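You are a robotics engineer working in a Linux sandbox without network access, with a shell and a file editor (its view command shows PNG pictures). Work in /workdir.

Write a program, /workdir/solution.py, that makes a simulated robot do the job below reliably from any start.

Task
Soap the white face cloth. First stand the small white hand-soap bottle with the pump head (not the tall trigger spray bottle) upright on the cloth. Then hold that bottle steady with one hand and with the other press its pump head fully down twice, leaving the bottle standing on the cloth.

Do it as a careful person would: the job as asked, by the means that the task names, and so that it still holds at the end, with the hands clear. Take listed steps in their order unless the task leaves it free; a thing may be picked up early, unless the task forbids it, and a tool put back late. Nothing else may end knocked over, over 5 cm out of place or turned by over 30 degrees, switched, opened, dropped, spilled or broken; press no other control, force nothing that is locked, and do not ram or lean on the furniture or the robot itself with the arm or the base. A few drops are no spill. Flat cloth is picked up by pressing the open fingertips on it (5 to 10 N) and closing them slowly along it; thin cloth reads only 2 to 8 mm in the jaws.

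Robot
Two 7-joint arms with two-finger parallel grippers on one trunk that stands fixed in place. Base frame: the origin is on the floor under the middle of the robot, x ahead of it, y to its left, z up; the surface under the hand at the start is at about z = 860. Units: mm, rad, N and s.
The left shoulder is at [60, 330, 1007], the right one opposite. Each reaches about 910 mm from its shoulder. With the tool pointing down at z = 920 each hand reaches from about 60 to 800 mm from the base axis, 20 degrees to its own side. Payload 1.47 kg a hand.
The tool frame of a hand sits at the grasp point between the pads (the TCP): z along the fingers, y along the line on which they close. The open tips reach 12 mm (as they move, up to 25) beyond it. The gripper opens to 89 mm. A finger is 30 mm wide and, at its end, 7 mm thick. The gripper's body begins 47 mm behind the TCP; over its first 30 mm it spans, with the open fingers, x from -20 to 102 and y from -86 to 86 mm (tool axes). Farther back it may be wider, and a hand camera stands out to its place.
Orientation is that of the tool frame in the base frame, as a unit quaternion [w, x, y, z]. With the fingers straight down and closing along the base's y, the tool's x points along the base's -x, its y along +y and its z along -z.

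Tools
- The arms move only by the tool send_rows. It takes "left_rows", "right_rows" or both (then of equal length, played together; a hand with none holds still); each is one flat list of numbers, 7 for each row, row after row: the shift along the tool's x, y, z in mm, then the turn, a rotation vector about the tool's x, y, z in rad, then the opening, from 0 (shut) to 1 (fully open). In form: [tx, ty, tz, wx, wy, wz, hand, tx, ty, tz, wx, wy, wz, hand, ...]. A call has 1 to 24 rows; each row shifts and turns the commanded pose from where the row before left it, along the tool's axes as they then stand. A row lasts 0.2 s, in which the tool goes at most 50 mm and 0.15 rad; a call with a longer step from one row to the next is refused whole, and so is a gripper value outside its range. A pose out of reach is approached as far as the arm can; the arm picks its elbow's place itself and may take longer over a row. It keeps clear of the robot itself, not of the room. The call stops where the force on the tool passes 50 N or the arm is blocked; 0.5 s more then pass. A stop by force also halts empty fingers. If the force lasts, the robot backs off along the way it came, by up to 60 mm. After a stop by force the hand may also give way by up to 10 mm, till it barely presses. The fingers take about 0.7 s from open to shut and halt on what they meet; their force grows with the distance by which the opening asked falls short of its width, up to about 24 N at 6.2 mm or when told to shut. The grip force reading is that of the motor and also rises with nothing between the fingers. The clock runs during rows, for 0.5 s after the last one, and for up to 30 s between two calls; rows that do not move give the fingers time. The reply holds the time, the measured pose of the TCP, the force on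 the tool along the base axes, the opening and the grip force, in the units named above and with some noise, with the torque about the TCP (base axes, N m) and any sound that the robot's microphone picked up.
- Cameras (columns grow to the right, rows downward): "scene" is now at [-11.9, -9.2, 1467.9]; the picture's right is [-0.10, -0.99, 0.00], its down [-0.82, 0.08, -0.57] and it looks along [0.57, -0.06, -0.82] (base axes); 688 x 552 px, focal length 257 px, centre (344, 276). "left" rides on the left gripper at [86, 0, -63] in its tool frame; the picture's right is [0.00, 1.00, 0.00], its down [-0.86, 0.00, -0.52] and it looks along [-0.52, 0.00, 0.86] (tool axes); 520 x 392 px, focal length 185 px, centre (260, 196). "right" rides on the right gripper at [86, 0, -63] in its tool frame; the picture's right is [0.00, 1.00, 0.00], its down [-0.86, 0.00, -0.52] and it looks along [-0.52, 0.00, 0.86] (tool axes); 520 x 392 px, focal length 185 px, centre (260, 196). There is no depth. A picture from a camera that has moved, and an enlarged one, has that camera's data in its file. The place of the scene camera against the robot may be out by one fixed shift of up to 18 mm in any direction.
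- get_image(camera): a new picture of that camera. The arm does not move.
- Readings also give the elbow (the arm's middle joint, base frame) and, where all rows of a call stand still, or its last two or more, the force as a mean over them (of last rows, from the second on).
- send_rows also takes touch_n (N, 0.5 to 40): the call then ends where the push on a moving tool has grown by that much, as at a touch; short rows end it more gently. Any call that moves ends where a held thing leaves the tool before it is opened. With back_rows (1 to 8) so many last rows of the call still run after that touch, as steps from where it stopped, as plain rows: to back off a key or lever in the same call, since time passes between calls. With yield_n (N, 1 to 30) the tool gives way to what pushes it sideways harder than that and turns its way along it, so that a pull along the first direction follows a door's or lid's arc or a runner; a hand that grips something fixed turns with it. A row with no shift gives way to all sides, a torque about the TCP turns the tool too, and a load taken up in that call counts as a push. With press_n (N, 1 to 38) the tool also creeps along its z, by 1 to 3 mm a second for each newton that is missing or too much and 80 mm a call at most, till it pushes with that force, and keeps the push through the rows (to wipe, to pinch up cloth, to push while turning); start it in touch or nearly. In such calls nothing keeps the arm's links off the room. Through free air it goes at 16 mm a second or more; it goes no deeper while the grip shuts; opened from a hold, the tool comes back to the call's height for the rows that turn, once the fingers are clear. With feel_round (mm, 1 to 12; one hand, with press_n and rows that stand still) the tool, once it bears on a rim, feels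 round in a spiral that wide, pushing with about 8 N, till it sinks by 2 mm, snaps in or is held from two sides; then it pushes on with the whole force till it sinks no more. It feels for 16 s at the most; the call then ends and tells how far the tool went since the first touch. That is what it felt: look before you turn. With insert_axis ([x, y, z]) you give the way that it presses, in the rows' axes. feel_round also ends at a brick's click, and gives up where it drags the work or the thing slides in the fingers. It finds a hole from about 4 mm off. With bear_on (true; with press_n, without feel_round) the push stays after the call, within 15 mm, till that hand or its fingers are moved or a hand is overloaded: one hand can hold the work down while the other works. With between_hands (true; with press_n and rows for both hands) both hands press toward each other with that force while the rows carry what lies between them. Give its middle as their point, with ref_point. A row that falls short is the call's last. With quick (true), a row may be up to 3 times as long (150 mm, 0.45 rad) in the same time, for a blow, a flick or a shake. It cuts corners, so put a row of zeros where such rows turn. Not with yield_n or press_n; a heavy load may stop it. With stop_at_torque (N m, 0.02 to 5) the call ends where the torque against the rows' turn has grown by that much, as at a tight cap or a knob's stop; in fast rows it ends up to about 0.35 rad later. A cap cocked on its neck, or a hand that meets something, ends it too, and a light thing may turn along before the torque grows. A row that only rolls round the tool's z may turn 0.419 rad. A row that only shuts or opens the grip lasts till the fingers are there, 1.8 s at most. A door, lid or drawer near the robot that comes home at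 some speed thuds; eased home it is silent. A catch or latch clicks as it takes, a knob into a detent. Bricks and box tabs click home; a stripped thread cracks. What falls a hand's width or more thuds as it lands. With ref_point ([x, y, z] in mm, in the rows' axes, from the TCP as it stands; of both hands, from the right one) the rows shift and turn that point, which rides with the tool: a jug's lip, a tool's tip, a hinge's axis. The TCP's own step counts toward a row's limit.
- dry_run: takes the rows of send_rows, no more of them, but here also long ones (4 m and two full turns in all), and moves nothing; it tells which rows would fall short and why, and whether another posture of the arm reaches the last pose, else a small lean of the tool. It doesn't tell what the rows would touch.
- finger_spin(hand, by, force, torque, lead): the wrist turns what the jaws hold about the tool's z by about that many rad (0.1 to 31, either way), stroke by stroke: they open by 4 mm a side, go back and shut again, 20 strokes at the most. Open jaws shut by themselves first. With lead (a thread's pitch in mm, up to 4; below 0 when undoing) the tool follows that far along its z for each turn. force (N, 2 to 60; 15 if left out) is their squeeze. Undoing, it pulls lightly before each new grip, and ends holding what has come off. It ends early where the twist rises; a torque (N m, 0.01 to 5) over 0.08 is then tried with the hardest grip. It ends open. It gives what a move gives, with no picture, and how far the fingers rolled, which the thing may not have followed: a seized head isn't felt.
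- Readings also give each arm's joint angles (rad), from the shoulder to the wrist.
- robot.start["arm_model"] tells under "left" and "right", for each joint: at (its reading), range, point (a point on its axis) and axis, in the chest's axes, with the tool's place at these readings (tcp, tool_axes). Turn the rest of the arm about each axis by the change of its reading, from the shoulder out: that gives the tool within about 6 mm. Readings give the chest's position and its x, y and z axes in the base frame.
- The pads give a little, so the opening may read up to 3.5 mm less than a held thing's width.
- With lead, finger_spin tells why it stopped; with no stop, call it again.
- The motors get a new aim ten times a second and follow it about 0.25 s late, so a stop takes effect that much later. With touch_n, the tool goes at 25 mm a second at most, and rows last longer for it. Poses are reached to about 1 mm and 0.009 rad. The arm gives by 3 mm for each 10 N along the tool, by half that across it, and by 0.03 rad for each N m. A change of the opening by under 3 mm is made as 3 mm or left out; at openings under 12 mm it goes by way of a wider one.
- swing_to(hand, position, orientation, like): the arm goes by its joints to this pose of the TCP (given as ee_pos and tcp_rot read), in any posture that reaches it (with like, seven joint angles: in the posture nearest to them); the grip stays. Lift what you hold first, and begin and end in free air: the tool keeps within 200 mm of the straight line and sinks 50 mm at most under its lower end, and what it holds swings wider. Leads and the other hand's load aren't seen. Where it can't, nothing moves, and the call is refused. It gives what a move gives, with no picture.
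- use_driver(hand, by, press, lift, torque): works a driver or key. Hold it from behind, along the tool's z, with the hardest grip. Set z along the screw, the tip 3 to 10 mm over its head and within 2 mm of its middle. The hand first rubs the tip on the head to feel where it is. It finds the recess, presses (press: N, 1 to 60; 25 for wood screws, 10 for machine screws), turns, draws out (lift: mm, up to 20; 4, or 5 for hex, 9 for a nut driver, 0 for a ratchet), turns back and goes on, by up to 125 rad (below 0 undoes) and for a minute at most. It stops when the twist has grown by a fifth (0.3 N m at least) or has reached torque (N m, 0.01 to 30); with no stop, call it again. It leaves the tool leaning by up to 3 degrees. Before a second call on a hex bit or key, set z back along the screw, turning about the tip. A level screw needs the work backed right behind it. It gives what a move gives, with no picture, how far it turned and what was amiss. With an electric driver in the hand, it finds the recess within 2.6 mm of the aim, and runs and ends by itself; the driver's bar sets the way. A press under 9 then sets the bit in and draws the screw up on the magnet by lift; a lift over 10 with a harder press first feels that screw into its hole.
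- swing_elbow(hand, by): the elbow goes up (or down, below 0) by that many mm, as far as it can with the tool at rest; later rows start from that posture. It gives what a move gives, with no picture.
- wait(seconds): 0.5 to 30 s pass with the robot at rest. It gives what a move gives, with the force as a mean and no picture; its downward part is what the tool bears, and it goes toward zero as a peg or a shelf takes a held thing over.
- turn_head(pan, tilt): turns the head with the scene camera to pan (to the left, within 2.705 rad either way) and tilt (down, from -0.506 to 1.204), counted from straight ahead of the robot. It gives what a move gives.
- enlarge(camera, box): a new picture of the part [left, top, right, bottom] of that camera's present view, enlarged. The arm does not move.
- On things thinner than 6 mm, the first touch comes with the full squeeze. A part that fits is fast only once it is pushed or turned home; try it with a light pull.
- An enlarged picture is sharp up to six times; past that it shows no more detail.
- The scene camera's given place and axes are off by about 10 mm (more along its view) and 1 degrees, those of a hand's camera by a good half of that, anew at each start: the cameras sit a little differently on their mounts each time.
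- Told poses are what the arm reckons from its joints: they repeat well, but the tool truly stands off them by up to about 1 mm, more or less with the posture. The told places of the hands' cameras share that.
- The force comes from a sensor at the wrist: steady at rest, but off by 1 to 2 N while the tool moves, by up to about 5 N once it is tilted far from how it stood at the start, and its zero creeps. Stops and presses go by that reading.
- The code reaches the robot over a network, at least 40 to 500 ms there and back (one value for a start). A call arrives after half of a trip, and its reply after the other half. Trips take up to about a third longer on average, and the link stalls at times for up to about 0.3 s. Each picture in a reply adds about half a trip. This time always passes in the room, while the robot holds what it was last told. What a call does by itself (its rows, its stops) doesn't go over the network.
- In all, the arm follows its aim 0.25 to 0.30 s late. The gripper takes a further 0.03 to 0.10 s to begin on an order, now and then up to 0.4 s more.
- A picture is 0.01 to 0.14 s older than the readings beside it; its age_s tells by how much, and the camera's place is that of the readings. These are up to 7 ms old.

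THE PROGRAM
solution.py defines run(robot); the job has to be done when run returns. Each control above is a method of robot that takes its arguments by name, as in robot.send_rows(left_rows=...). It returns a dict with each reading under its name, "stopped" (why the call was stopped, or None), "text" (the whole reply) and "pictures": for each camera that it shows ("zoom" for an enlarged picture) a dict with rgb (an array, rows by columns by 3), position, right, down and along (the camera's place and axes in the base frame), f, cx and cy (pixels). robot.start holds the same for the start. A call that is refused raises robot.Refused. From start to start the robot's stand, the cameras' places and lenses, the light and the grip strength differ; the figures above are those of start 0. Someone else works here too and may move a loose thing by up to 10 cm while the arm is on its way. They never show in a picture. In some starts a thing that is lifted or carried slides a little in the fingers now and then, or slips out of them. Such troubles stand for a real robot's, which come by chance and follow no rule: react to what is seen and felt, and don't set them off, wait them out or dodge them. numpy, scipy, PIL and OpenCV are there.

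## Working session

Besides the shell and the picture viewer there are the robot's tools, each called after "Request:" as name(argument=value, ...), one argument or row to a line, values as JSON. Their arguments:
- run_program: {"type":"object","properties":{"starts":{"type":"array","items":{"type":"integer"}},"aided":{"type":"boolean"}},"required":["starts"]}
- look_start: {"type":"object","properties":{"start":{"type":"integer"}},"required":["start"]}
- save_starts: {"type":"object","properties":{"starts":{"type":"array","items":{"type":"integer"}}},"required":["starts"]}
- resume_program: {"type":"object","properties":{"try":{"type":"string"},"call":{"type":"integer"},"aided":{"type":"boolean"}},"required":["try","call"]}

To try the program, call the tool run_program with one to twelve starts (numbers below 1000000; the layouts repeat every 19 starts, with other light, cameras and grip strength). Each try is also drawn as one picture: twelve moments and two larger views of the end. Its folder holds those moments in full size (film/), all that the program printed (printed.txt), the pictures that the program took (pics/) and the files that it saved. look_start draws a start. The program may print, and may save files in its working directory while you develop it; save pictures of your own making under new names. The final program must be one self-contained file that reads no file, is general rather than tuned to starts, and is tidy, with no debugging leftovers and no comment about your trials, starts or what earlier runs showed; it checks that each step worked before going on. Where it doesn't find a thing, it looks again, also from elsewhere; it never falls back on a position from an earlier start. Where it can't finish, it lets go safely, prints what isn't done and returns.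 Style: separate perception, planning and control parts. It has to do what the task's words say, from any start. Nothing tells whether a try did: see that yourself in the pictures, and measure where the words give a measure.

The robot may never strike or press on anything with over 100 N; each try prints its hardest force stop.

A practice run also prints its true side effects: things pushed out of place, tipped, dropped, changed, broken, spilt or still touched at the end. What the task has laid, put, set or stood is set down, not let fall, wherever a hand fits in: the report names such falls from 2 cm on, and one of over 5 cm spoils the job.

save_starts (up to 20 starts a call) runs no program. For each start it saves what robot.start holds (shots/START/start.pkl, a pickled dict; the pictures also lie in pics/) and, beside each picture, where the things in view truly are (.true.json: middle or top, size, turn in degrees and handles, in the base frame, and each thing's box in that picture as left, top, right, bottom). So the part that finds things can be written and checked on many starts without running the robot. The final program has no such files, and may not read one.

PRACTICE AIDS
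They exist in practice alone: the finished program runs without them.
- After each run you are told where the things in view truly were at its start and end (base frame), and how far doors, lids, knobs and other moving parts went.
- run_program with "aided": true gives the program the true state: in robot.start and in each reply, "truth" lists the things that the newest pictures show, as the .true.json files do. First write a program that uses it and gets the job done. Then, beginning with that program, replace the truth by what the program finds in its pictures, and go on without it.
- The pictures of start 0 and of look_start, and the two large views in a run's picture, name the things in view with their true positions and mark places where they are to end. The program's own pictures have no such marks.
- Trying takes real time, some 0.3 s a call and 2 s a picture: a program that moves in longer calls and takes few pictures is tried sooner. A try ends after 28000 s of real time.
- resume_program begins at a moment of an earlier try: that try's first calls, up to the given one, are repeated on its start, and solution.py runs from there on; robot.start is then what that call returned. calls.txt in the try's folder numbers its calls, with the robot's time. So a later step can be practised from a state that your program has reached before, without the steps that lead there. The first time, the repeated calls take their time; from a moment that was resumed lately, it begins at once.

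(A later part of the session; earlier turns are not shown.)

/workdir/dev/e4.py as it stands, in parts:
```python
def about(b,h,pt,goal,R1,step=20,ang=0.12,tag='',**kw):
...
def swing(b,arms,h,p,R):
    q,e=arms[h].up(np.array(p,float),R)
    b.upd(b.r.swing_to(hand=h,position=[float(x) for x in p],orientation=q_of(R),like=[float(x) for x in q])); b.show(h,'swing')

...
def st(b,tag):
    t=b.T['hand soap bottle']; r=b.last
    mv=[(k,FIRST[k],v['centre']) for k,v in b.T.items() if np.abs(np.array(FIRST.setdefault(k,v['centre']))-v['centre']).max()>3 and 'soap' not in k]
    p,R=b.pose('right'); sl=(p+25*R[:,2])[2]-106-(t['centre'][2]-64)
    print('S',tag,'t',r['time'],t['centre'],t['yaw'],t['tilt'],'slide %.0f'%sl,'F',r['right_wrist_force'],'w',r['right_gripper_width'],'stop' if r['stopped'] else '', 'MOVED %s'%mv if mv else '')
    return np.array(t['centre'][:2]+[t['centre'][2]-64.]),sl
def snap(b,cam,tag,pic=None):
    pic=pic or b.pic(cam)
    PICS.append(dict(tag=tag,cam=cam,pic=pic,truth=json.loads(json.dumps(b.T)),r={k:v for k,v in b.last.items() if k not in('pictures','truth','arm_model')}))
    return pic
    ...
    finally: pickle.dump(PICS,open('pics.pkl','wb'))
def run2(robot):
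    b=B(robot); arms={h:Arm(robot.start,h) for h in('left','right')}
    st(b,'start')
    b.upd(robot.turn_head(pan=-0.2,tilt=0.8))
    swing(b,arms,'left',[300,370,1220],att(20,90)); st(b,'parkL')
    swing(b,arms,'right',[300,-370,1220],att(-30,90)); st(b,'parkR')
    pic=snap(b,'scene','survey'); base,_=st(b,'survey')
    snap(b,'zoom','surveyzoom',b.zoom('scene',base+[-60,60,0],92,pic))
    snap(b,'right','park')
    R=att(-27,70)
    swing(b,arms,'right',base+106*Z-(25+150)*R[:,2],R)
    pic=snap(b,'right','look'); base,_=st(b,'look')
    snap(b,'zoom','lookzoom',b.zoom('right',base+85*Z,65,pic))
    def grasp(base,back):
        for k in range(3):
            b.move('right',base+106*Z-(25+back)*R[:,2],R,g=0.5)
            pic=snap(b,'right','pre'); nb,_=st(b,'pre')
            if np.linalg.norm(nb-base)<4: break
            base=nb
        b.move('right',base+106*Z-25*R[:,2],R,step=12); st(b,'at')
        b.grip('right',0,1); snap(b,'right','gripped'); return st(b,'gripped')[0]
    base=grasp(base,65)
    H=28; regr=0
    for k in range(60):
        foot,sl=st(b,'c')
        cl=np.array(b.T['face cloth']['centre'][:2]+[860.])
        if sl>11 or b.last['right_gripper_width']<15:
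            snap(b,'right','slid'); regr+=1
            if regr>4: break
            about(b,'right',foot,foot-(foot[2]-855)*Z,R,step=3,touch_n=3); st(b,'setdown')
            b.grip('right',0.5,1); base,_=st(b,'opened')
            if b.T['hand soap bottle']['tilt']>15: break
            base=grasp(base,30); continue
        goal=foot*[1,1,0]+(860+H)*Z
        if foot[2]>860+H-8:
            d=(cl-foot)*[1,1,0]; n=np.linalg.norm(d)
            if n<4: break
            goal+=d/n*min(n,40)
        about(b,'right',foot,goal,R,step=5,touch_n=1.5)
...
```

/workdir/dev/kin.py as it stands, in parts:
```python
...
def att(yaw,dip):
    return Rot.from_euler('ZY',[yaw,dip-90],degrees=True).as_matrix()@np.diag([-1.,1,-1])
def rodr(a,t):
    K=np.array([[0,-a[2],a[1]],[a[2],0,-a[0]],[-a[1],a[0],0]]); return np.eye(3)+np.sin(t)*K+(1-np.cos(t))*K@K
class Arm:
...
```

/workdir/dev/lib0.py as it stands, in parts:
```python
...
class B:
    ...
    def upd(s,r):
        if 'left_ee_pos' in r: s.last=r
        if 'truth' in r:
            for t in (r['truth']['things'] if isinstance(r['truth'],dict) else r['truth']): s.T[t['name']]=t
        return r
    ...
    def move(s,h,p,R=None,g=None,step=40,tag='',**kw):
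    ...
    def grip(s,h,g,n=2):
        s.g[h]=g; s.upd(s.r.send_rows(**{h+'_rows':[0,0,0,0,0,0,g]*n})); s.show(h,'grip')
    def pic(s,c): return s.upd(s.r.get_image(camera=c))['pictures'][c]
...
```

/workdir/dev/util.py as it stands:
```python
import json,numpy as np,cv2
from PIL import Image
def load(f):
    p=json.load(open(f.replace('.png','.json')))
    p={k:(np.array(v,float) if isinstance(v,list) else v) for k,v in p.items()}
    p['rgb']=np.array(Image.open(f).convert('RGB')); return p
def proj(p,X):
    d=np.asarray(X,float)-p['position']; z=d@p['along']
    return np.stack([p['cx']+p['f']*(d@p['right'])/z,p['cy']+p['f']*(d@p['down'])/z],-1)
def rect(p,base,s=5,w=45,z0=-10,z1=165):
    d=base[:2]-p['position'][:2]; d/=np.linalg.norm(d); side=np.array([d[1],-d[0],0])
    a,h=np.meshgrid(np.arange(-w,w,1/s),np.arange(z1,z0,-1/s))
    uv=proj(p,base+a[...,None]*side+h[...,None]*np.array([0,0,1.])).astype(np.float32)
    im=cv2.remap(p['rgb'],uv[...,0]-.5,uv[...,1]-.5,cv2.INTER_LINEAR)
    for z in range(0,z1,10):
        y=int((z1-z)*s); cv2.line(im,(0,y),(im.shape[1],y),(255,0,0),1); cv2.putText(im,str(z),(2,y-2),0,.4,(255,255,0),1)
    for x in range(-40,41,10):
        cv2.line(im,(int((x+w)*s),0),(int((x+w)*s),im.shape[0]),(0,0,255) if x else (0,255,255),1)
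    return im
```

```bash
cd /workdir; python3 - <<'E'
s=open('dev/e4.py').read()
s=s[:s.index("def run2(")]
s+='''
def run2(robot):
    b=B(robot); arms={h:Arm(robot.start,h) for h in('left','right')}
    base,_=st(b,'start'); cl=np.array(b.T['face cloth']['centre'][:2]+[860.])
    b.upd(robot.turn_head(pan=-0.2,tilt=0.8))
    swing(b,arms,'left',[300,370,1220],att(20,90))
    u=(base-cl)/np.linalg.norm(base-cl); v=np.cross(Z,u)
    R=att(-30,80); first=True
    for s_,l in ((0,70),(0,-70),(130,-70),(130,70)):
        p=cl+s_*u+l*v+330*Z-R@[86,0,-63]
        if first: swing(b,arms,'right',p,R); first=False
        else: b.move('right',p,R)
        snap(b,'right','map')
        snap(b,'zoom','mapzoom',b.upd(robot.enlarge(camera='right',box=[100,0,420,241]))['pictures']['zoom'])
    b.move('right',base+106*Z-(25+150)*att(-27,70)[:,2],att(-27,70)); snap(b,'right','look')
    R=att(-27,70)
    if DROP and abs(base[0]-648)<2:
        sc=np.array(b.T['plastic scraper']['centre'][:2]+[860.])
        def grasp(base,back):
            b.move('right',base+106*Z-(25+back)*R[:,2],R,g=0.5); b.move('right',base+106*Z-25*R[:,2],R,step=12); b.grip('right',0,1)
        grasp(base,65); foot=base
        for off,h in (((70,-80),14),((48,-75),14),((20,-90),14),((0,-88),14),((0,-80),14),((-44,-80),14),((48,-50),14),((0,-50),14),((-46,-50),14)):
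            sc0=b.T['plastic scraper']; sc=np.array(sc0['centre'][:2]+[860.]); a=np.radians(sc0['yaw']+86)
            goal=sc+rodr(Z,a)@[off[0],off[1],0]
            about(b,'right',foot,foot*[1,1,0]+900*Z,R); about(b,'right',foot*[1,1,0]+900*Z,goal+40*Z,R); about(b,'right',goal+40*Z,goal+h*Z,R,step=5)
            f0,_=st(b,'before'); b.grip('right',0.32,3); b.pic('right'); foot,_=st(b,'after'); s1=b.T['plastic scraper']
            print('DROP',off,'from',f0[2]-860,'to',foot[2]-860,'tilt',b.T['hand soap bottle']['tilt'],'scraper moved',np.array(s1['centre'])-sc0['centre'],s1['yaw']-sc0['yaw'],s1['tilt'],'dish',b.T['small dish']['centre'])
            grasp(foot,10); foot,_=st(b,'regr')
    b.upd(robot.turn_head(pan=2.5,tilt=-0.5)); b.pic('scene')
DROP=True
'''
open('dev/e5.py','w').write(s)
E
cat dev/lib0.py dev/kin.py dev/e5.py > solution.py
```

```text
(no output)
```

Request:
run_program(
  starts=[0,3,5],
  aided=true,
)

```text
start 0: the program ran to its end; ended at 142 s after 93 calls; force stops 0; side effects: soap bottle tipped; scraper tipped; scraper was pushed out of place; picture: runs/007_start0/film.png
truly, at the start (base frame, mm): hand soap bottle middle [648.0, -273.0, 924.0], turned -117.0 degrees; face cloth middle [333.0, -182.0, 863.0], its own corners [[240.0, -85.0, 863.0], [234.0, -269.0, 864.0], [420.0, -276.0, 863.0], [425.0, -92.0, 863.0]], 100% lying open; soap pump middle [647.0, -272.0, 1003.0], slid to -0.0 (shut 0.0, open 9.0); lighter button middle [497.0, 9.0, 884.0], slid to -0.0 (shut 0.0, open 5.0); candle lighter middle [499.0, 29.0, 870.0], turned 86.0 degrees; bath oil cap middle [639.0, -341.0, 975.0], turned -125.0 degrees; small dish middle [505.0, -345.0, 875.0], turned -90.0 degrees; candle snuffer middle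 [563.0, 140.0, 877.0], turned 88.0 degrees; candle lid middle [645.0, -25.0, 923.0], turned -90.0 degrees; plastic scraper middle [494.0, -185.0, 867.0], turned -86.0 degrees
truly, at the end (base frame, mm): hand soap bottle middle [352.0, -101.0, 888.0], turned -70.0 degrees; face cloth middle [333.0, -182.0, 863.0], its own corners [[240.0, -85.0, 863.0], [234.0, -269.0, 864.0], [420.0, -276.0, 863.0], [425.0, -92.0, 863.0]], 100% lying open; soap pump middle [273.0, -106.0, 884.0], slid to -0.0 (shut 0.0, open 9.0); lighter safety slide middle [494.0, -41.0, 882.0], slid to 0.0 (shut 0.0, open 10.0); candle lighter middle [499.0, 29.0, 870.0], turned 86.0 degrees; lighter button middle [498.0, 9.0, 884.0], slid to -0.0 (shut 0.0, open 5.0); plastic scraper middle [512.0, -137.0, 866.0], turned 177.0 degrees; candle lid middle [645.0, -25.0, 923.0], turned -90.0 degrees; jar candle middle [645.0, -25.0, 893.0], turned -90.0 degrees; mouthwash cap middle [665.0, -220.0, 970.0], turned -130.0 degrees; mouthwash bottle middle [665.0, -220.0, 918.0], turned -130.0 degrees; candle snuffer middle [563.0, 140.0, 877.0], turned 88.0 degrees; tealight holder middle [650.0, 85.0, 873.0], turned -90.0 degrees; top vanity drawer middle [501.0, 30.0, 742.0], slid to 0.0 (shut 0.0, open 615.0); small dish middle [505.0, -345.0, 875.0], turned -90.0 degrees; bath oil cap middle [639.0, -341.0, 975.0], turned -125.0 degrees
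truly, parts that move: soap pump slides from 0 (shut) to 9 (open) mm: -0 at the start, -0 to -0 on the way, -0 at the end; lighter button slides from 0 (shut) to 5 (open) mm: -0 at the start, -0 to -0 on the way, -0 at the end; floss lid turns from 0 (shut) to 120 (open) degrees: -0 at the start, -0 to -0 on the way, -0 at the end; lighter safety slide slides from 0 (shut) to 10 (open) mm: 0 at the start, 0 to 0 on the way, 0 at the end; cool shot button slides from 0 (shut) to 4 (open) mm: -0 at the start, -0 to -0 on the way, -0 at the end; top vanity drawer slides from 0 (shut) to 615 (open) mm: 0 at the start, 0 to 0 on the way, 0 at the end

start 3: the program ran to its end; ended at 23 s after 18 calls; force stops 0; side effects: none; picture: runs/007_start3/film.png
truly, at the start (base frame, mm): hand soap bottle middle [748.0, -372.0, 924.0], turned -117.0 degrees; face cloth middle [433.0, -282.0, 863.0], its own corners [[340.0, -185.0, 863.0], [334.0, -369.0, 864.0], [520.0, -376.0, 863.0], [525.0, -192.0, 863.0]], 100% lying open; soap pump middle [747.0, -372.0, 1003.0], slid to -0.0 (shut 0.0, open 9.0)
truly, at the end (base frame, mm): hand soap bottle middle [748.0, -372.0, 924.0], turned -117.0 degrees; face cloth middle [433.0, -282.0, 863.0], its own corners [[340.0, -185.0, 863.0], [334.0, -369.0, 864.0], [520.0, -376.0, 863.0], [525.0, -192.0, 863.0]], 100% lying open; soap pump middle [747.0, -372.0, 1003.0], slid to -0.0 (shut 0.0, open 9.0); mouthwash cap middle [765.0, -320.0, 970.0], turned -130.0 degrees; bath oil cap middle [739.0, -441.0, 975.0], turned -125.0 degrees; mouthwash bottle middle [765.0, -320.0, 918.0], turned -130.0 degrees; bath oil bottle middle [739.0, -441.0, 919.0], turned -125.0 degrees; face wash tube middle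 [872.0, -379.0, 935.0], turned 119.0 degrees; floss lid middle [847.0, -285.0, 906.0], turned to -0.0 degrees (shut 0.0, open 120.0); toothbrush middle [923.0, -349.0, 959.0], turned 158.0 degrees; plastic scraper middle [594.0, -285.0, 867.0], turned -86.0 degrees; small dish middle [605.0, -445.0, 875.0], turned -90.0 degrees; dental floss box middle [847.0, -285.0, 880.0], turned -118.0 degrees; travel toothbrush middle [930.0, -350.0, 926.0], turned -129.0 degrees; candle lid middle [745.0, -125.0, 923.0], turned -90.0 degrees; toothbrush middle [940.0, -349.0, 950.0], turned 140.0 degrees
truly, parts that move: soap pump slides from 0 (shut) to 9 (open) mm: -0 at the start, -0 to -0 on the way, -0 at the end; floss lid turns from 0 (shut) to 120 (open) degrees: -0 at the start, -0 to -0 on the way, -0 at the end; lighter safety slide slides from 0 (shut) to 10 (open) mm: 0 at the start, 0 to 0 on the way, 0 at the end; lighter button slides from 0 (shut) to 5 (open) mm: -0 at the start, -0 to -0 on the way, -0 at the end; cool shot button slides from 0 (shut) to 4 (open) mm: -0 at the start, -0 to -0 on the way, -0 at the end

start 5: the program ran to its end; ended at 22 s after 18 calls; force stops 0; side effects: none; picture: runs/007_start5/film.png
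truly, at the start (base frame, mm): hand soap bottle middle [698.0, -173.0, 924.0], turned -117.0 degrees; face cloth middle [383.0, -82.0, 863.0], its own corners [[290.0, 15.0, 863.0], [284.0, -169.0, 864.0], [470.0, -176.0, 863.0], [475.0, 8.0, 863.0]], 100% lying open; soap pump middle [697.0, -172.0, 1003.0], slid to -0.0 (shut 0.0, open 9.0); lighter button middle [547.0, 109.0, 884.0], slid to -0.0 (shut 0.0, open 5.0); candle lighter middle [549.0, 129.0, 870.0], turned 86.0 degrees; plastic scraper middle [544.0, -85.0, 867.0], turned -86.0 degrees; small dish middle [555.0, -245.0, 875.0], turned -90.0 degrees
truly, at the end (base frame, mm): hand soap bottle middle [698.0, -173.0, 924.0], turned -117.0 degrees; face cloth middle [383.0, -82.0, 863.0], its own corners [[290.0, 15.0, 863.0], [284.0, -169.0, 864.0], [470.0, -176.0, 863.0], [475.0, 8.0, 863.0]], 100% lying open; soap pump middle [697.0, -172.0, 1003.0], slid to -0.0 (shut 0.0, open 9.0); mouthwash cap middle [715.0, -120.0, 970.0], turned -130.0 degrees; bath oil cap middle [689.0, -241.0, 975.0], turned -125.0 degrees; mouthwash bottle middle [715.0, -120.0, 918.0], turned -130.0 degrees; bath oil bottle middle [689.0, -241.0, 919.0], turned -125.0 degrees; face wash tube middle [822.0, -179.0, 935.0], turned 119.0 degrees; floss lid middle [797.0, -85.0, 906.0], turned to -0.0 degrees (shut 0.0, open 120.0); toothbrush middle [873.0, -149.0, 959.0], turned 157.0 degrees; plastic scraper middle [544.0, -85.0, 867.0], turned -86.0 degrees; small dish middle [555.0, -245.0, 875.0], turned -90.0 degrees; dental floss box middle [797.0, -85.0, 880.0], turned -118.0 degrees; travel toothbrush middle [880.0, -150.0, 926.0], turned -129.0 degrees; toothbrush middle [890.0, -149.0, 950.0], turned 140.0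 degrees; candle lid middle [695.0, 75.0, 923.0], turned -90.0 degrees
truly, parts that move: soap pump slides from 0 (shut) to 9 (open) mm: -0 at the start, -0 to -0 on the way, -0 at the end; lighter button slides from 0 (shut) to 5 (open) mm: -0 at the start, -0 to -0 on the way, -0 at the end; floss lid turns from 0 (shut) to 120 (open) degrees: -0 at the start, -0 to -0 on the way, -0 at the end; lighter safety slide slides from 0 (shut) to 10 (open) mm: 0 at the start, 0 to 0 on the way, 0 at the end; cool shot button slides from 0 (shut) to 4 (open) mm: -0 at the start, -0 to -0 on the way, -0 at the end
```

```bash
cd /workdir; grep -E "^DROP" runs/007_start0/log.txt; grep -h "reach\|leant" runs/007_start*/log.txt | cut -c1-50,200-400 | head -5
python3 - <<'E'
import pickle,numpy as np,sys,cv2
sys.path.insert(0,'dev')
from util import *
P=pickle.load(open('runs/007_start0/pics.pkl','rb'))
a=[p['pic']['rgb'] for p in P if p['tag']=='map']
Q=pickle.load(open('runs/006_start9/pics.pkl','rb'))
c=[p['pic']['rgb'] for p in Q if p['tag'] in('prehold',)][0]
c=cv2.resize(c[140:218,270:374],(520,392),interpolation=cv2.INTER_CUBIC)
d=[p['pic']['rgb'] for p in Q if p['tag'] in('lookzoom',)][0]
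Image.fromarray(np.vstack([np.hstack(a[:3]),np.hstack([a[3],c,d])])).save('pics/z.png')
E
```

```text
DROP (70, -80) from 13.0 to 0.0 tilt 0 scraper moved [0. 0. 0.] 0.0 0 dish [505.0, -345.0, 875.0]
DROP (48, -75) from 13.0 to 0.0 tilt 0 scraper moved [26.  4. -1.] -42.0 175 dish [505.0, -345.0, 875.0]
DROP (20, -90) from 13.0 to 0.0 tilt 0 scraper moved [0. 2. 0.] 2.0 172 dish [505.0, -345.0, 875.0]
DROP (0, -88) from 13.0 to 0.0 tilt 0 scraper moved [7. 7. 0.] -4.0 175 dish [505.0, -345.0, 875.0]
DROP (0, -80) from 14.0 to 2.0 tilt 1 scraper moved [0. 0. 1.] 0.0 170 dish [505.0, -345.0, 875.0]
DROP (-44, -80) from 14.0 to 2.0 tilt 6 scraper moved [ 0.  0. -1.] 1.0 175 dish [505.0, -345.0, 875.0]
DROP (48, -50) from 13.0 to 0.0 tilt 0 scraper moved [ 7. -6. 13.] -8.0 78 dish [505.0, -345.0, 875.0]
DROP (0, -50) from 14.0 to 0.0 tilt 2 scraper moved [-23.  41. -13.] 314.0 175 dish [505.0, -345.0, 875.0]
DROP (-46, -50) from 20.0 to 19.0 tilt 2 scraper moved [0. 0. 0.] 0.0 175 dish [505.0, -345.0, 875.0]
```

View /workdir/pics/z.png

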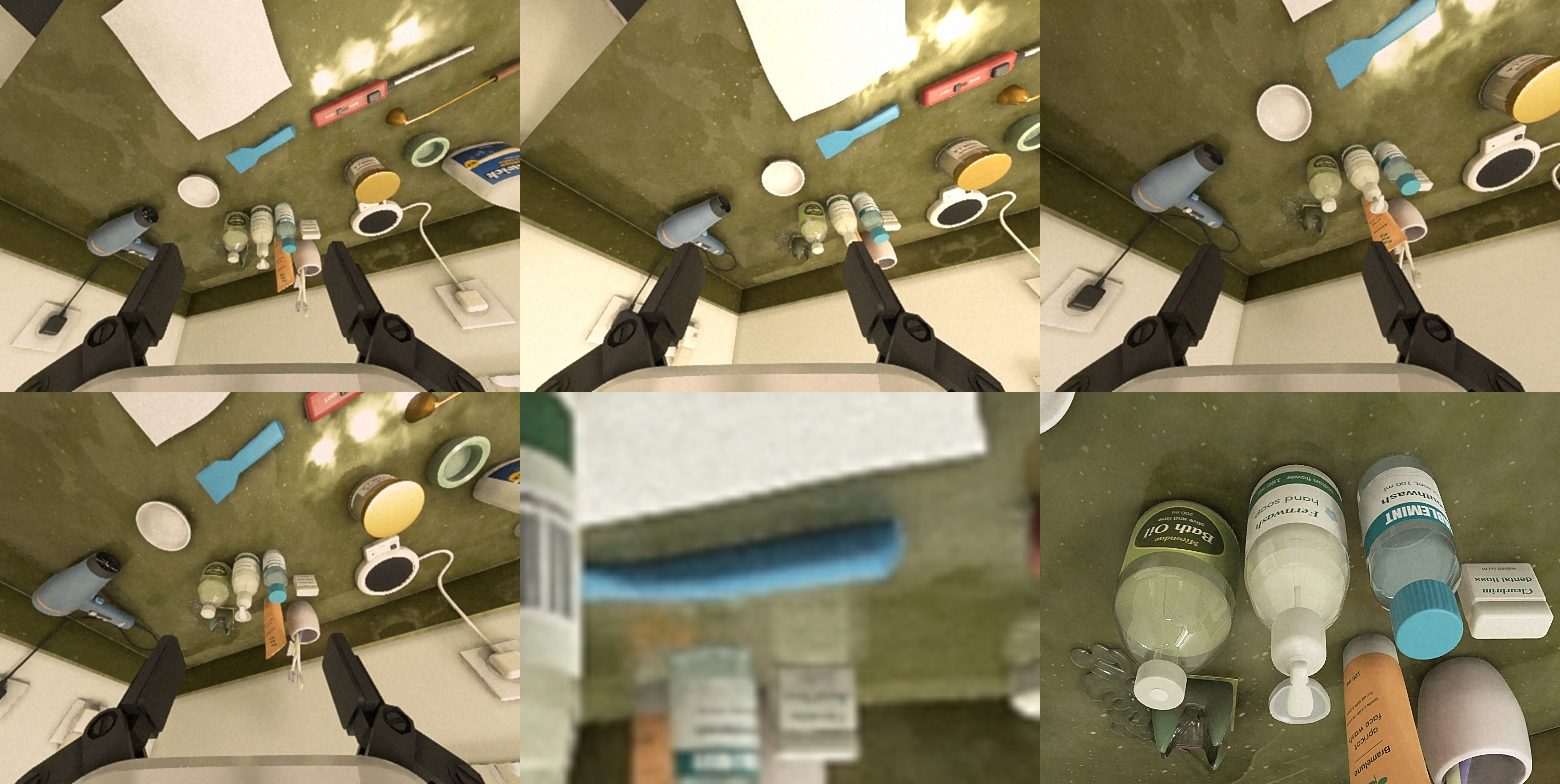

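```bash
cd /workdir; ls; ls dev runs; cat dev/lib0.py dev/kin.py dev/e2.py
```

```text
dev
pics
runs
shots
solution.py
start0
summ.py
dev:
e1.py
e2.py
e3.py
e4.py
e5.py
kin.py
lib0.py
mont.py
util.py

runs:
002_start0
003_start0
004_start0
005_start1
005_start2
005_start3
005_start4
005_start5
005_start6
005_start7
005_start8
006_start10
006_start11
006_start12
006_start13
006_start14
006_start15
006_start16
006_start17
006_start18
006_start2
006_start5
006_start9
007_start0
007_start3
007_start5
import numpy as np, pickle, json
from scipy.spatial.transform import Rotation as Rot
np.set_printoptions(precision=1,suppress=True,linewidth=200)
def R_of(q): return Rot.from_quat([q[1],q[2],q[3],q[0]]).as_matrix()
def q_of(R):
    q=Rot.from_matrix(R).as_quat(); return [float(q[3]),float(q[0]),float(q[1]),float(q[2])]
def proj(p,X):
    d=np.asarray(X,float)-p['position']; z=d@p['along']
    return np.array([p['cx']+p['f']*(d@p['right'])/z,p['cy']+p['f']*(d@p['down'])/z])
def att(yaw,dip):
    return Rot.from_euler('ZY',[yaw,dip-90],degrees=True).as_matrix()@np.diag([-1.,1,-1])
def rows(p0,R0,p1,R1,g,step=40,ang=0.13):
    rv=Rot.from_matrix(R0.T@R1).as_rotvec()
    n=max(1,int(np.ceil(max(np.linalg.norm(p1-p0)/step,np.linalg.norm(rv)/ang))))
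    out=[];R=R0
    for i in range(n):
        out.append([float(x) for x in list(R.T@(p1-p0)/n)+list(rv/n)+[g]])
        R=R@Rot.from_rotvec(rv/n).as_matrix()
    return out
class B:
    def __init__(s,robot):
        s.r=robot; s.last=robot.start; s.g={h:min(1,robot.start[h+'_gripper_width']/88.8) for h in('left','right')}; s.T={}; s.upd(robot.start)
    def upd(s,r):
        if 'left_ee_pos' in r: s.last=r
        if 'truth' in r:
            for t in (r['truth']['things'] if isinstance(r['truth'],dict) else r['truth']): s.T[t['name']]=t
        return r
    def pose(s,h): return np.array(s.last[h+'_ee_pos']),R_of(s.last[h+'_tcp_rot'])
    def show(s,h,tag=''):
        r=s.last
        extra=[l for l in r['text'].split('\n') if not any(l.startswith(k) for k in('time','left_','right_','chest','head','left joints','right joints'))]
        print(f"{tag} t={r['time']} {h} p={r[h+'_ee_pos']} F={r[h+'_wrist_force']} Tq={r[h+'_torque']} w={r[h+'_gripper_width']} gf={r[h+'_grip_force']} el={r[h+'_elbow']} j={np.round(r[h+'_joint angles'],2).tolist()} stop={r['stopped']} {extra}")
    def move(s,h,p,R=None,g=None,step=40,tag='',**kw):
        p0,R0=s.pose(h)
        if R is None: R=R0
        if g is not None: s.g[h]=g
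        rs=rows(p0,R0,np.array(p,float),R,s.g[h],step)
        for i in range(0,len(rs),24):
            s.upd(s.r.send_rows(**{h+'_rows':sum(rs[i:i+24],[])},**kw))
            if s.last['stopped']: break
        s.show(h,tag); return s.last
    def grip(s,h,g,n=2):
        s.g[h]=g; s.upd(s.r.send_rows(**{h+'_rows':[0,0,0,0,0,0,g]*n})); s.show(h,'grip')
    def pic(s,c): return s.upd(s.r.get_image(camera=c))['pictures'][c]
    def zoom(s,c,X,half,pic=None):
        pic=pic or s.pic(c)
        u,v=proj(pic,X); H,W=pic['rgb'].shape[:2]
        hw=half*W/H
        u=np.clip(u,hw,W-hw);v=np.clip(v,half,H-half)
        return s.upd(s.r.enlarge(camera=c,box=[int(u-hw),int(v-half),int(u+hw),int(v+half)]))['pictures']['zoom']
import numpy as np,pickle
from scipy.spatial.transform import Rotation as Rot
def att(yaw,dip):
    return Rot.from_euler('ZY',[yaw,dip-90],degrees=True).as_matrix()@np.diag([-1.,1,-1])
def rodr(a,t):
    K=np.array([[0,-a[2],a[1]],[a[2],0,-a[0]],[-a[1],a[0],0]]); return np.eye(3)+np.sin(t)*K+(1-np.cos(t))*K@K
class Arm:
    def __init__(s,st,h):
        m=st['arm_model'][h]; s.at=np.array(m['at']); s.rng=np.array(m['range']); s.pt=np.array(m['point'])+st['chest position']; s.ax=np.array(m['axis']); s.ax/=np.linalg.norm(s.ax,axis=1)[:,None]
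        s.tcp=np.array(m['tcp'])+st['chest position']; s.R=np.array(m['tool_axes']).T
    def fk(s,q):
        R=np.eye(3);t=np.zeros(3);P=[];A=[]
        for i in range(7):
            P.append(R@s.pt[i]+t);A.append(R@s.ax[i])
            Ri=rodr(s.ax[i],q[i]-s.at[i])
            t=R@(s.pt[i]-Ri@s.pt[i])+t; R=R@Ri
        return R@s.tcp+t,R@s.R,np.array(P),np.array(A)
    def ik(s,p,R,q,it=80):
        q=np.array(q,float)
        for k in range(it):
            a,b,P,A=s.fk(q)
            e=np.r_[p-a,200*Rot.from_matrix(R@b.T).as_rotvec()]
            J=np.vstack([np.cross(A,a-P).T,200*A.T])
            Jp=J.T@np.linalg.inv(J@J.T+100*np.eye(6))
            g=np.zeros(7); g[2]=-0.3*q[2]
            dq=Jp@e+(np.eye(7)-np.linalg.pinv(J)@J)@g
            q+=dq*min(1,0.4/np.abs(dq).max())
            q[:6]=np.clip(q[:6],s.rng[:6,0],s.rng[:6,1])
        q[6]=(q[6]+np.pi)%(2*np.pi)-np.pi
        return q,np.linalg.norm(e)
    def up(s,p,R):
        d=p-s.pt[0]; az=np.arctan2(d[1],d[0])*s.ax[0][2]
        return s.ik(p,R,[az,0.3,0,1.5,0,1.5,0])
def about(b,h,pt,goal,R1,step=20,ang=0.12,tag='',**kw):
    p0,R0=b.pose(h); off=R0.T@(pt-p0)
    rv=Rot.from_matrix(R1@R0.T).as_rotvec()
    n=max(1,int(np.ceil(max(np.linalg.norm(goal-pt)/step,np.linalg.norm(rv)/ang))))
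    rs=[];p,R=p0,R0
    for i in range(1,n+1):
        Rn=Rot.from_rotvec(rv*i/n).as_matrix()@R0; pn=pt+(goal-pt)*i/n-Rn@off
        rs.append([float(x) for x in list(R.T@(pn-p))+list(Rot.from_matrix(R.T@Rn).as_rotvec())+[b.g[h]]]); p,R=pn,Rn
    for i in range(0,len(rs),24):
        b.upd(b.r.send_rows(**{h+'_rows':sum(rs[i:i+24],[])},**kw))
        if b.last['stopped']: break
    b.show(h,tag)
def swing(b,arms,h,p,R):
    q,e=arms[h].up(np.array(p,float),R)
    b.upd(b.r.swing_to(hand=h,position=[float(x) for x in p],orientation=q_of(R),like=[float(x) for x in q])); b.show(h,'swing')
def tr(b,tag,cam='right'):
    b.pic(cam); t=b.T['hand soap bottle']; print('TRUTH',tag,t['centre'],t['yaw'],t['tilt'],'cloth',b.T['face cloth']['centre'],'pump',b.T['soap pump']['now'])
    return np.array(t['centre'][:2]+[860.])
def run(robot):
    b=B(robot); arms={h:Arm(robot.start,h) for h in('left','right')}
    Z=np.array([0,0,1.])
    base=np.array(b.T['hand soap bottle']['centre'][:2]+[860.])
    b.move('left',[300,200,1200],att(0,90))
    R=att(-27,70)
    swing(b,arms,'right',base+106*Z-(25+130)*R[:,2],R)
    base=tr(b,'look')
    b.move('right',base+106*Z-(25+65)*R[:,2],R,g=0.5)
    base=tr(b,'pre')
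    b.move('right',base+106*Z-(25+65)*R[:,2],R,g=0.5)
    b.move('right',base+106*Z-25*R[:,2],R,step=12,tag='at')
    tr(b,'at')
    b.grip('right',0,1); tr(b,'gripped')
    about(b,'right',base,base+25*Z,R,step=8,tag='lift'); tr(b,'lifted')
    cl=np.array(b.T['face cloth']['centre'][:2]+[860.])
    mid=(base+cl)/2
    about(b,'right',base+25*Z,mid+25*Z,R,step=15,tag='mid'); tr(b,'mid')
    about(b,'right',mid+25*Z,cl+25*Z,R,step=15,tag='over'); tr(b,'over')
    d=cl-arms['left'].pt[0]; ly=np.degrees(np.arctan2(d[1],d[0]))+28
    about(b,'right',cl+25*Z,cl+20*Z,att((-27+ly-180)/2,70),tag='turn'); tr(b,'turn')
    R2=att(ly-180,70)
    about(b,'right',cl+20*Z,cl+15*Z,R2,tag='turn'); tr(b,'turn')
    about(b,'right',cl+15*Z,cl-5*Z,R2,step=2,tag='down',touch_n=3); base=tr(b,'down')
    b.grip('right',0.55,1)
    p,_=b.pose('right'); b.move('right',p+70*Z); base=tr(b,'released')
    RP=att(ly-180,90)
    b.move('right',base+240*Z,RP,g=0)
    RL=att(ly,40); c=base+58*Z-8*RL[:,2]
    swing(b,arms,'left',c-100*RL[:,2]+30*Z,RL)
    b.move('left',c-70*RL[:,2],RL,g=1.0); base=tr(b,'prehold','left')
    b.move('left',c,RL,step=12,tag='hold'); tr(b,'hold','left')
    b.grip('left',0,1); base=tr(b,'held','left')
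    b.zoom('scene',base+100*Z,60)
    b.move('right',base+(153+25+10)*Z,RP)
    for k in range(2):
        b.move('right',base+(153+25-8)*Z,RP,step=1.5,touch_n=2,tag='touch'); tr(b,'touch')
        p,_=b.pose('right')
        for j in range(9):
            b.upd(robot.send_rows(right_rows=[0,0,2,0,0,0,0])); b.show('right','press'); tr(b,'press')
            if abs(b.last['right_wrist_force'][2])>30: break
        b.zoom('scene',base+100*Z,60)
        b.move('right',base+(153+25+10)*Z,RP,step=8); tr(b,'up')
    b.move('right',base+280*Z,RP)
    b.grip('left',1,1); b.move('left',c-100*RL[:,2],RL,step=15); tr(b,'end','left')
    b.zoom('scene',base+60*Z,70)
```

```bash
cd /workdir; cat dev/e4.py dev/e5.py dev/util.py dev/mont.py; nproc; free -g; python3 -c "import cv2,scipy,numpy;print(cv2.__version__,scipy.__version__,numpy.__version__)"
```

```text
def about(b,h,pt,goal,R1,step=20,ang=0.12,tag='',**kw):
    p0,R0=b.pose(h); off=R0.T@(pt-p0)
    rv=Rot.from_matrix(R1@R0.T).as_rotvec()
    n=max(1,int(np.ceil(max(np.linalg.norm(goal-pt)/step,np.linalg.norm(rv)/ang))))
    rs=[];p,R=p0,R0
    for i in range(1,n+1):
        Rn=Rot.from_rotvec(rv*i/n).as_matrix()@R0; pn=pt+(goal-pt)*i/n-Rn@off
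        rs.append([float(x) for x in list(R.T@(pn-p))+list(Rot.from_matrix(R.T@Rn).as_rotvec())+[b.g[h]]]); p,R=pn,Rn
    for i in range(0,len(rs),24):
        b.upd(b.r.send_rows(**{h+'_rows':sum(rs[i:i+24],[])},**kw))
        if b.last['stopped']: break
    b.show(h,tag)
def swing(b,arms,h,p,R):
    q,e=arms[h].up(np.array(p,float),R)
    b.upd(b.r.swing_to(hand=h,position=[float(x) for x in p],orientation=q_of(R),like=[float(x) for x in q])); b.show(h,'swing')

FIRST={}
Z=np.array([0,0,1.])
def st(b,tag):
    t=b.T['hand soap bottle']; r=b.last
    mv=[(k,FIRST[k],v['centre']) for k,v in b.T.items() if np.abs(np.array(FIRST.setdefault(k,v['centre']))-v['centre']).max()>3 and 'soap' not in k]
    p,R=b.pose('right'); sl=(p+25*R[:,2])[2]-106-(t['centre'][2]-64)
    print('S',tag,'t',r['time'],t['centre'],t['yaw'],t['tilt'],'slide %.0f'%sl,'F',r['right_wrist_force'],'w',r['right_gripper_width'],'stop' if r['stopped'] else '', 'MOVED %s'%mv if mv else '')
    return np.array(t['centre'][:2]+[t['centre'][2]-64.]),sl
def snap(b,cam,tag,pic=None):
    pic=pic or b.pic(cam)
    PICS.append(dict(tag=tag,cam=cam,pic=pic,truth=json.loads(json.dumps(b.T)),r={k:v for k,v in b.last.items() if k not in('pictures','truth','arm_model')}))
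    return pic
PICS=[]
def run(robot):
    import sys; sys.stdout=open('log.txt','w',buffering=1)
    try: run2(robot)
    finally: pickle.dump(PICS,open('pics.pkl','wb'))
def run2(robot):
    b=B(robot); arms={h:Arm(robot.start,h) for h in('left','right')}
    st(b,'start')
    b.upd(robot.turn_head(pan=-0.2,tilt=0.8))
    swing(b,arms,'left',[300,370,1220],att(20,90)); st(b,'parkL')
    swing(b,arms,'right',[300,-370,1220],att(-30,90)); st(b,'parkR')
    pic=snap(b,'scene','survey'); base,_=st(b,'survey')
    snap(b,'zoom','surveyzoom',b.zoom('scene',base+[-60,60,0],92,pic))
    snap(b,'right','park')
    R=att(-27,70)
    swing(b,arms,'right',base+106*Z-(25+150)*R[:,2],R)
    pic=snap(b,'right','look'); base,_=st(b,'look')
    snap(b,'zoom','lookzoom',b.zoom('right',base+85*Z,65,pic))
    def grasp(base,back):
        for k in range(3):
            b.move('right',base+106*Z-(25+back)*R[:,2],R,g=0.5)
            pic=snap(b,'right','pre'); nb,_=st(b,'pre')
            if np.linalg.norm(nb-base)<4: break
            base=nb
        b.move('right',base+106*Z-25*R[:,2],R,step=12); st(b,'at')
        b.grip('right',0,1); snap(b,'right','gripped'); return st(b,'gripped')[0]
    base=grasp(base,65)
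    H=28; regr=0
    for k in range(60):
        foot,sl=st(b,'c')
        cl=np.array(b.T['face cloth']['centre'][:2]+[860.])
        if sl>11 or b.last['right_gripper_width']<15:
            snap(b,'right','slid'); regr+=1
            if regr>4: break
            about(b,'right',foot,foot-(foot[2]-855)*Z,R,step=3,touch_n=3); st(b,'setdown')
            b.grip('right',0.5,1); base,_=st(b,'opened')
            if b.T['hand soap bottle']['tilt']>15: break
            base=grasp(base,30); continue
        goal=foot*[1,1,0]+(860+H)*Z
        if foot[2]>860+H-8:
            d=(cl-foot)*[1,1,0]; n=np.linalg.norm(d)
            if n<4: break
            goal+=d/n*min(n,40)
        about(b,'right',foot,goal,R,step=5,touch_n=1.5)
        if k%3==0: snap(b,'right','carry')
    foot,sl=st(b,'over'); snap(b,'scene','over')
    d=cl-arms['left'].pt[0]; ly=np.degrees(np.arctan2(d[1],d[0]))+28
    for f in (0.5,1):
        R=att(-27+(ly-180+27)*f,70)
        about(b,'right',foot,foot*[1,1,0]+878*Z,R); foot,sl=st(b,'turn')
    about(b,'right',foot,foot*[1,1,0]+855*Z,R,step=2,touch_n=3); st(b,'down')
    b.grip('right',0.55,1)
    p,_=b.pose('right'); b.move('right',p+70*Z); snap(b,'right','released'); base,_=st(b,'released')
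    b.move('right',base+240*Z,att(ly-180,90),g=0); snap(b,'right','above'); snap(b,'scene','placed')
    RL=att(ly,40); c=base+58*Z-8*RL[:,2]
    swing(b,arms,'left',c-100*RL[:,2]+30*Z,RL); st(b,'left'); 
    b.move('left',c-70*RL[:,2],RL,g=1.0); snap(b,'left','prehold'); nb,_=st(b,'prehold')
    if np.linalg.norm(nb-base)<5:
        b.move('left',c,RL,step=12); b.grip('left',0,1); snap(b,'left','held'); st(b,'held'); b.grip('left',1,1); b.move('left',c-100*RL[:,2],RL)
    b.upd(robot.turn_head(pan=2.5,tilt=-0.5))
def about(b,h,pt,goal,R1,step=20,ang=0.12,tag='',**kw):
    p0,R0=b.pose(h); off=R0.T@(pt-p0)
    rv=Rot.from_matrix(R1@R0.T).as_rotvec()
    n=max(1,int(np.ceil(max(np.linalg.norm(goal-pt)/step,np.linalg.norm(rv)/ang))))
    rs=[];p,R=p0,R0
    for i in range(1,n+1):
        Rn=Rot.from_rotvec(rv*i/n).as_matrix()@R0; pn=pt+(goal-pt)*i/n-Rn@off
        rs.append([float(x) for x in list(R.T@(pn-p))+list(Rot.from_matrix(R.T@Rn).as_rotvec())+[b.g[h]]]); p,R=pn,Rn
    for i in range(0,len(rs),24):
        b.upd(b.r.send_rows(**{h+'_rows':sum(rs[i:i+24],[])},**kw))
        if b.last['stopped']: break
    b.show(h,tag)
def swing(b,arms,h,p,R):
    q,e=arms[h].up(np.array(p,float),R)
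    b.upd(b.r.swing_to(hand=h,position=[float(x) for x in p],orientation=q_of(R),like=[float(x) for x in q])); b.show(h,'swing')

FIRST={}
Z=np.array([0,0,1.])
def st(b,tag):
    t=b.T['hand soap bottle']; r=b.last
    mv=[(k,FIRST[k],v['centre']) for k,v in b.T.items() if np.abs(np.array(FIRST.setdefault(k,v['centre']))-v['centre']).max()>3 and 'soap' not in k]
    p,R=b.pose('right'); sl=(p+25*R[:,2])[2]-106-(t['centre'][2]-64)
    print('S',tag,'t',r['time'],t['centre'],t['yaw'],t['tilt'],'slide %.0f'%sl,'F',r['right_wrist_force'],'w',r['right_gripper_width'],'stop' if r['stopped'] else '', 'MOVED %s'%mv if mv else '')
    return np.array(t['centre'][:2]+[t['centre'][2]-64.]),sl
def snap(b,cam,tag,pic=None):
    pic=pic or b.pic(cam)
    PICS.append(dict(tag=tag,cam=cam,pic=pic,truth=json.loads(json.dumps(b.T)),r={k:v for k,v in b.last.items() if k not in('pictures','truth','arm_model')}))
    return pic
PICS=[]
def run(robot):
    import sys; sys.stdout=open('log.txt','w',buffering=1)
    try: run2(robot)
    finally: pickle.dump(PICS,open('pics.pkl','wb'))

def run2(robot):
    b=B(robot); arms={h:Arm(robot.start,h) for h in('left','right')}
    base,_=st(b,'start'); cl=np.array(b.T['face cloth']['centre'][:2]+[860.])
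    b.upd(robot.turn_head(pan=-0.2,tilt=0.8))
    swing(b,arms,'left',[300,370,1220],att(20,90))
    u=(base-cl)/np.linalg.norm(base-cl); v=np.cross(Z,u)
    R=att(-30,80); first=True
    for s_,l in ((0,70),(0,-70),(130,-70),(130,70)):
        p=cl+s_*u+l*v+330*Z-R@[86,0,-63]
        if first: swing(b,arms,'right',p,R); first=False
        else: b.move('right',p,R)
        snap(b,'right','map')
        snap(b,'zoom','mapzoom',b.upd(robot.enlarge(camera='right',box=[100,0,420,241]))['pictures']['zoom'])
    b.move('right',base+106*Z-(25+150)*att(-27,70)[:,2],att(-27,70)); snap(b,'right','look')
    R=att(-27,70)
    if DROP and abs(base[0]-648)<2:
        sc=np.array(b.T['plastic scraper']['centre'][:2]+[860.])
        def grasp(base,back):
            b.move('right',base+106*Z-(25+back)*R[:,2],R,g=0.5); b.move('right',base+106*Z-25*R[:,2],R,step=12); b.grip('right',0,1)
        grasp(base,65); foot=base
        for off,h in (((70,-80),14),((48,-75),14),((20,-90),14),((0,-88),14),((0,-80),14),((-44,-80),14),((48,-50),14),((0,-50),14),((-46,-50),14)):
            sc0=b.T['plastic scraper']; sc=np.array(sc0['centre'][:2]+[860.]); a=np.radians(sc0['yaw']+86)
            goal=sc+rodr(Z,a)@[off[0],off[1],0]
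            about(b,'right',foot,foot*[1,1,0]+900*Z,R); about(b,'right',foot*[1,1,0]+900*Z,goal+40*Z,R); about(b,'right',goal+40*Z,goal+h*Z,R,step=5)
            f0,_=st(b,'before'); b.grip('right',0.32,3); b.pic('right'); foot,_=st(b,'after'); s1=b.T['plastic scraper']
            print('DROP',off,'from',f0[2]-860,'to',foot[2]-860,'tilt',b.T['hand soap bottle']['tilt'],'scraper moved',np.array(s1['centre'])-sc0['centre'],s1['yaw']-sc0['yaw'],s1['tilt'],'dish',b.T['small dish']['centre'])
            grasp(foot,10); foot,_=st(b,'regr')
    b.upd(robot.turn_head(pan=2.5,tilt=-0.5)); b.pic('scene')
DROP=True
import json,numpy as np,cv2
from PIL import Image
def load(f):
    p=json.load(open(f.replace('.png','.json')))
    p={k:(np.array(v,float) if isinstance(v,list) else v) for k,v in p.items()}
    p['rgb']=np.array(Image.open(f).convert('RGB')); return p
def proj(p,X):
    d=np.asarray(X,float)-p['position']; z=d@p['along']
    return np.stack([p['cx']+p['f']*(d@p['right'])/z,p['cy']+p['f']*(d@p['down'])/z],-1)
def rect(p,base,s=5,w=45,z0=-10,z1=165):
    d=base[:2]-p['position'][:2]; d/=np.linalg.norm(d); side=np.array([d[1],-d[0],0])
    a,h=np.meshgrid(np.arange(-w,w,1/s),np.arange(z1,z0,-1/s))
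    uv=proj(p,base+a[...,None]*side+h[...,None]*np.array([0,0,1.])).astype(np.float32)
    im=cv2.remap(p['rgb'],uv[...,0]-.5,uv[...,1]-.5,cv2.INTER_LINEAR)
    for z in range(0,z1,10):
        y=int((z1-z)*s); cv2.line(im,(0,y),(im.shape[1],y),(255,0,0),1); cv2.putText(im,str(z),(2,y-2),0,.4,(255,255,0),1)
    for x in range(-40,41,10):
        cv2.line(im,(int((x+w)*s),0),(int((x+w)*s),im.shape[0]),(0,0,255) if x else (0,255,255),1)
    return im
import sys,glob
from PIL import Image
out=sys.argv[1]; cols=int(sys.argv[2]); fs=[]
for a in sys.argv[3:]: fs+=sorted(glob.glob(a))
ims=[Image.open(f).convert('RGB') for f in fs]
w=max(i.size[0] for i in ims);h=max(i.size[1] for i in ims)
W=Image.new('RGB',(w*cols,h*((len(ims)+cols-1)//cols)))
for j,im in enumerate(ims): W.paste(im,((j%cols)*w,(j//cols)*h))
if W.size[0]>1600: W=W.resize((1600,int(W.size[1]*1600/W.size[0])),Image.LANCZOS)
W.save(out); print([f.split('/')[-1] for f in fs])
2
               total        used        free      shared  buff/cache   available
Mem:               3           0           3           0           0           3
Swap:              0           0           0
4.12.0 1.16.1 2.3.5
```

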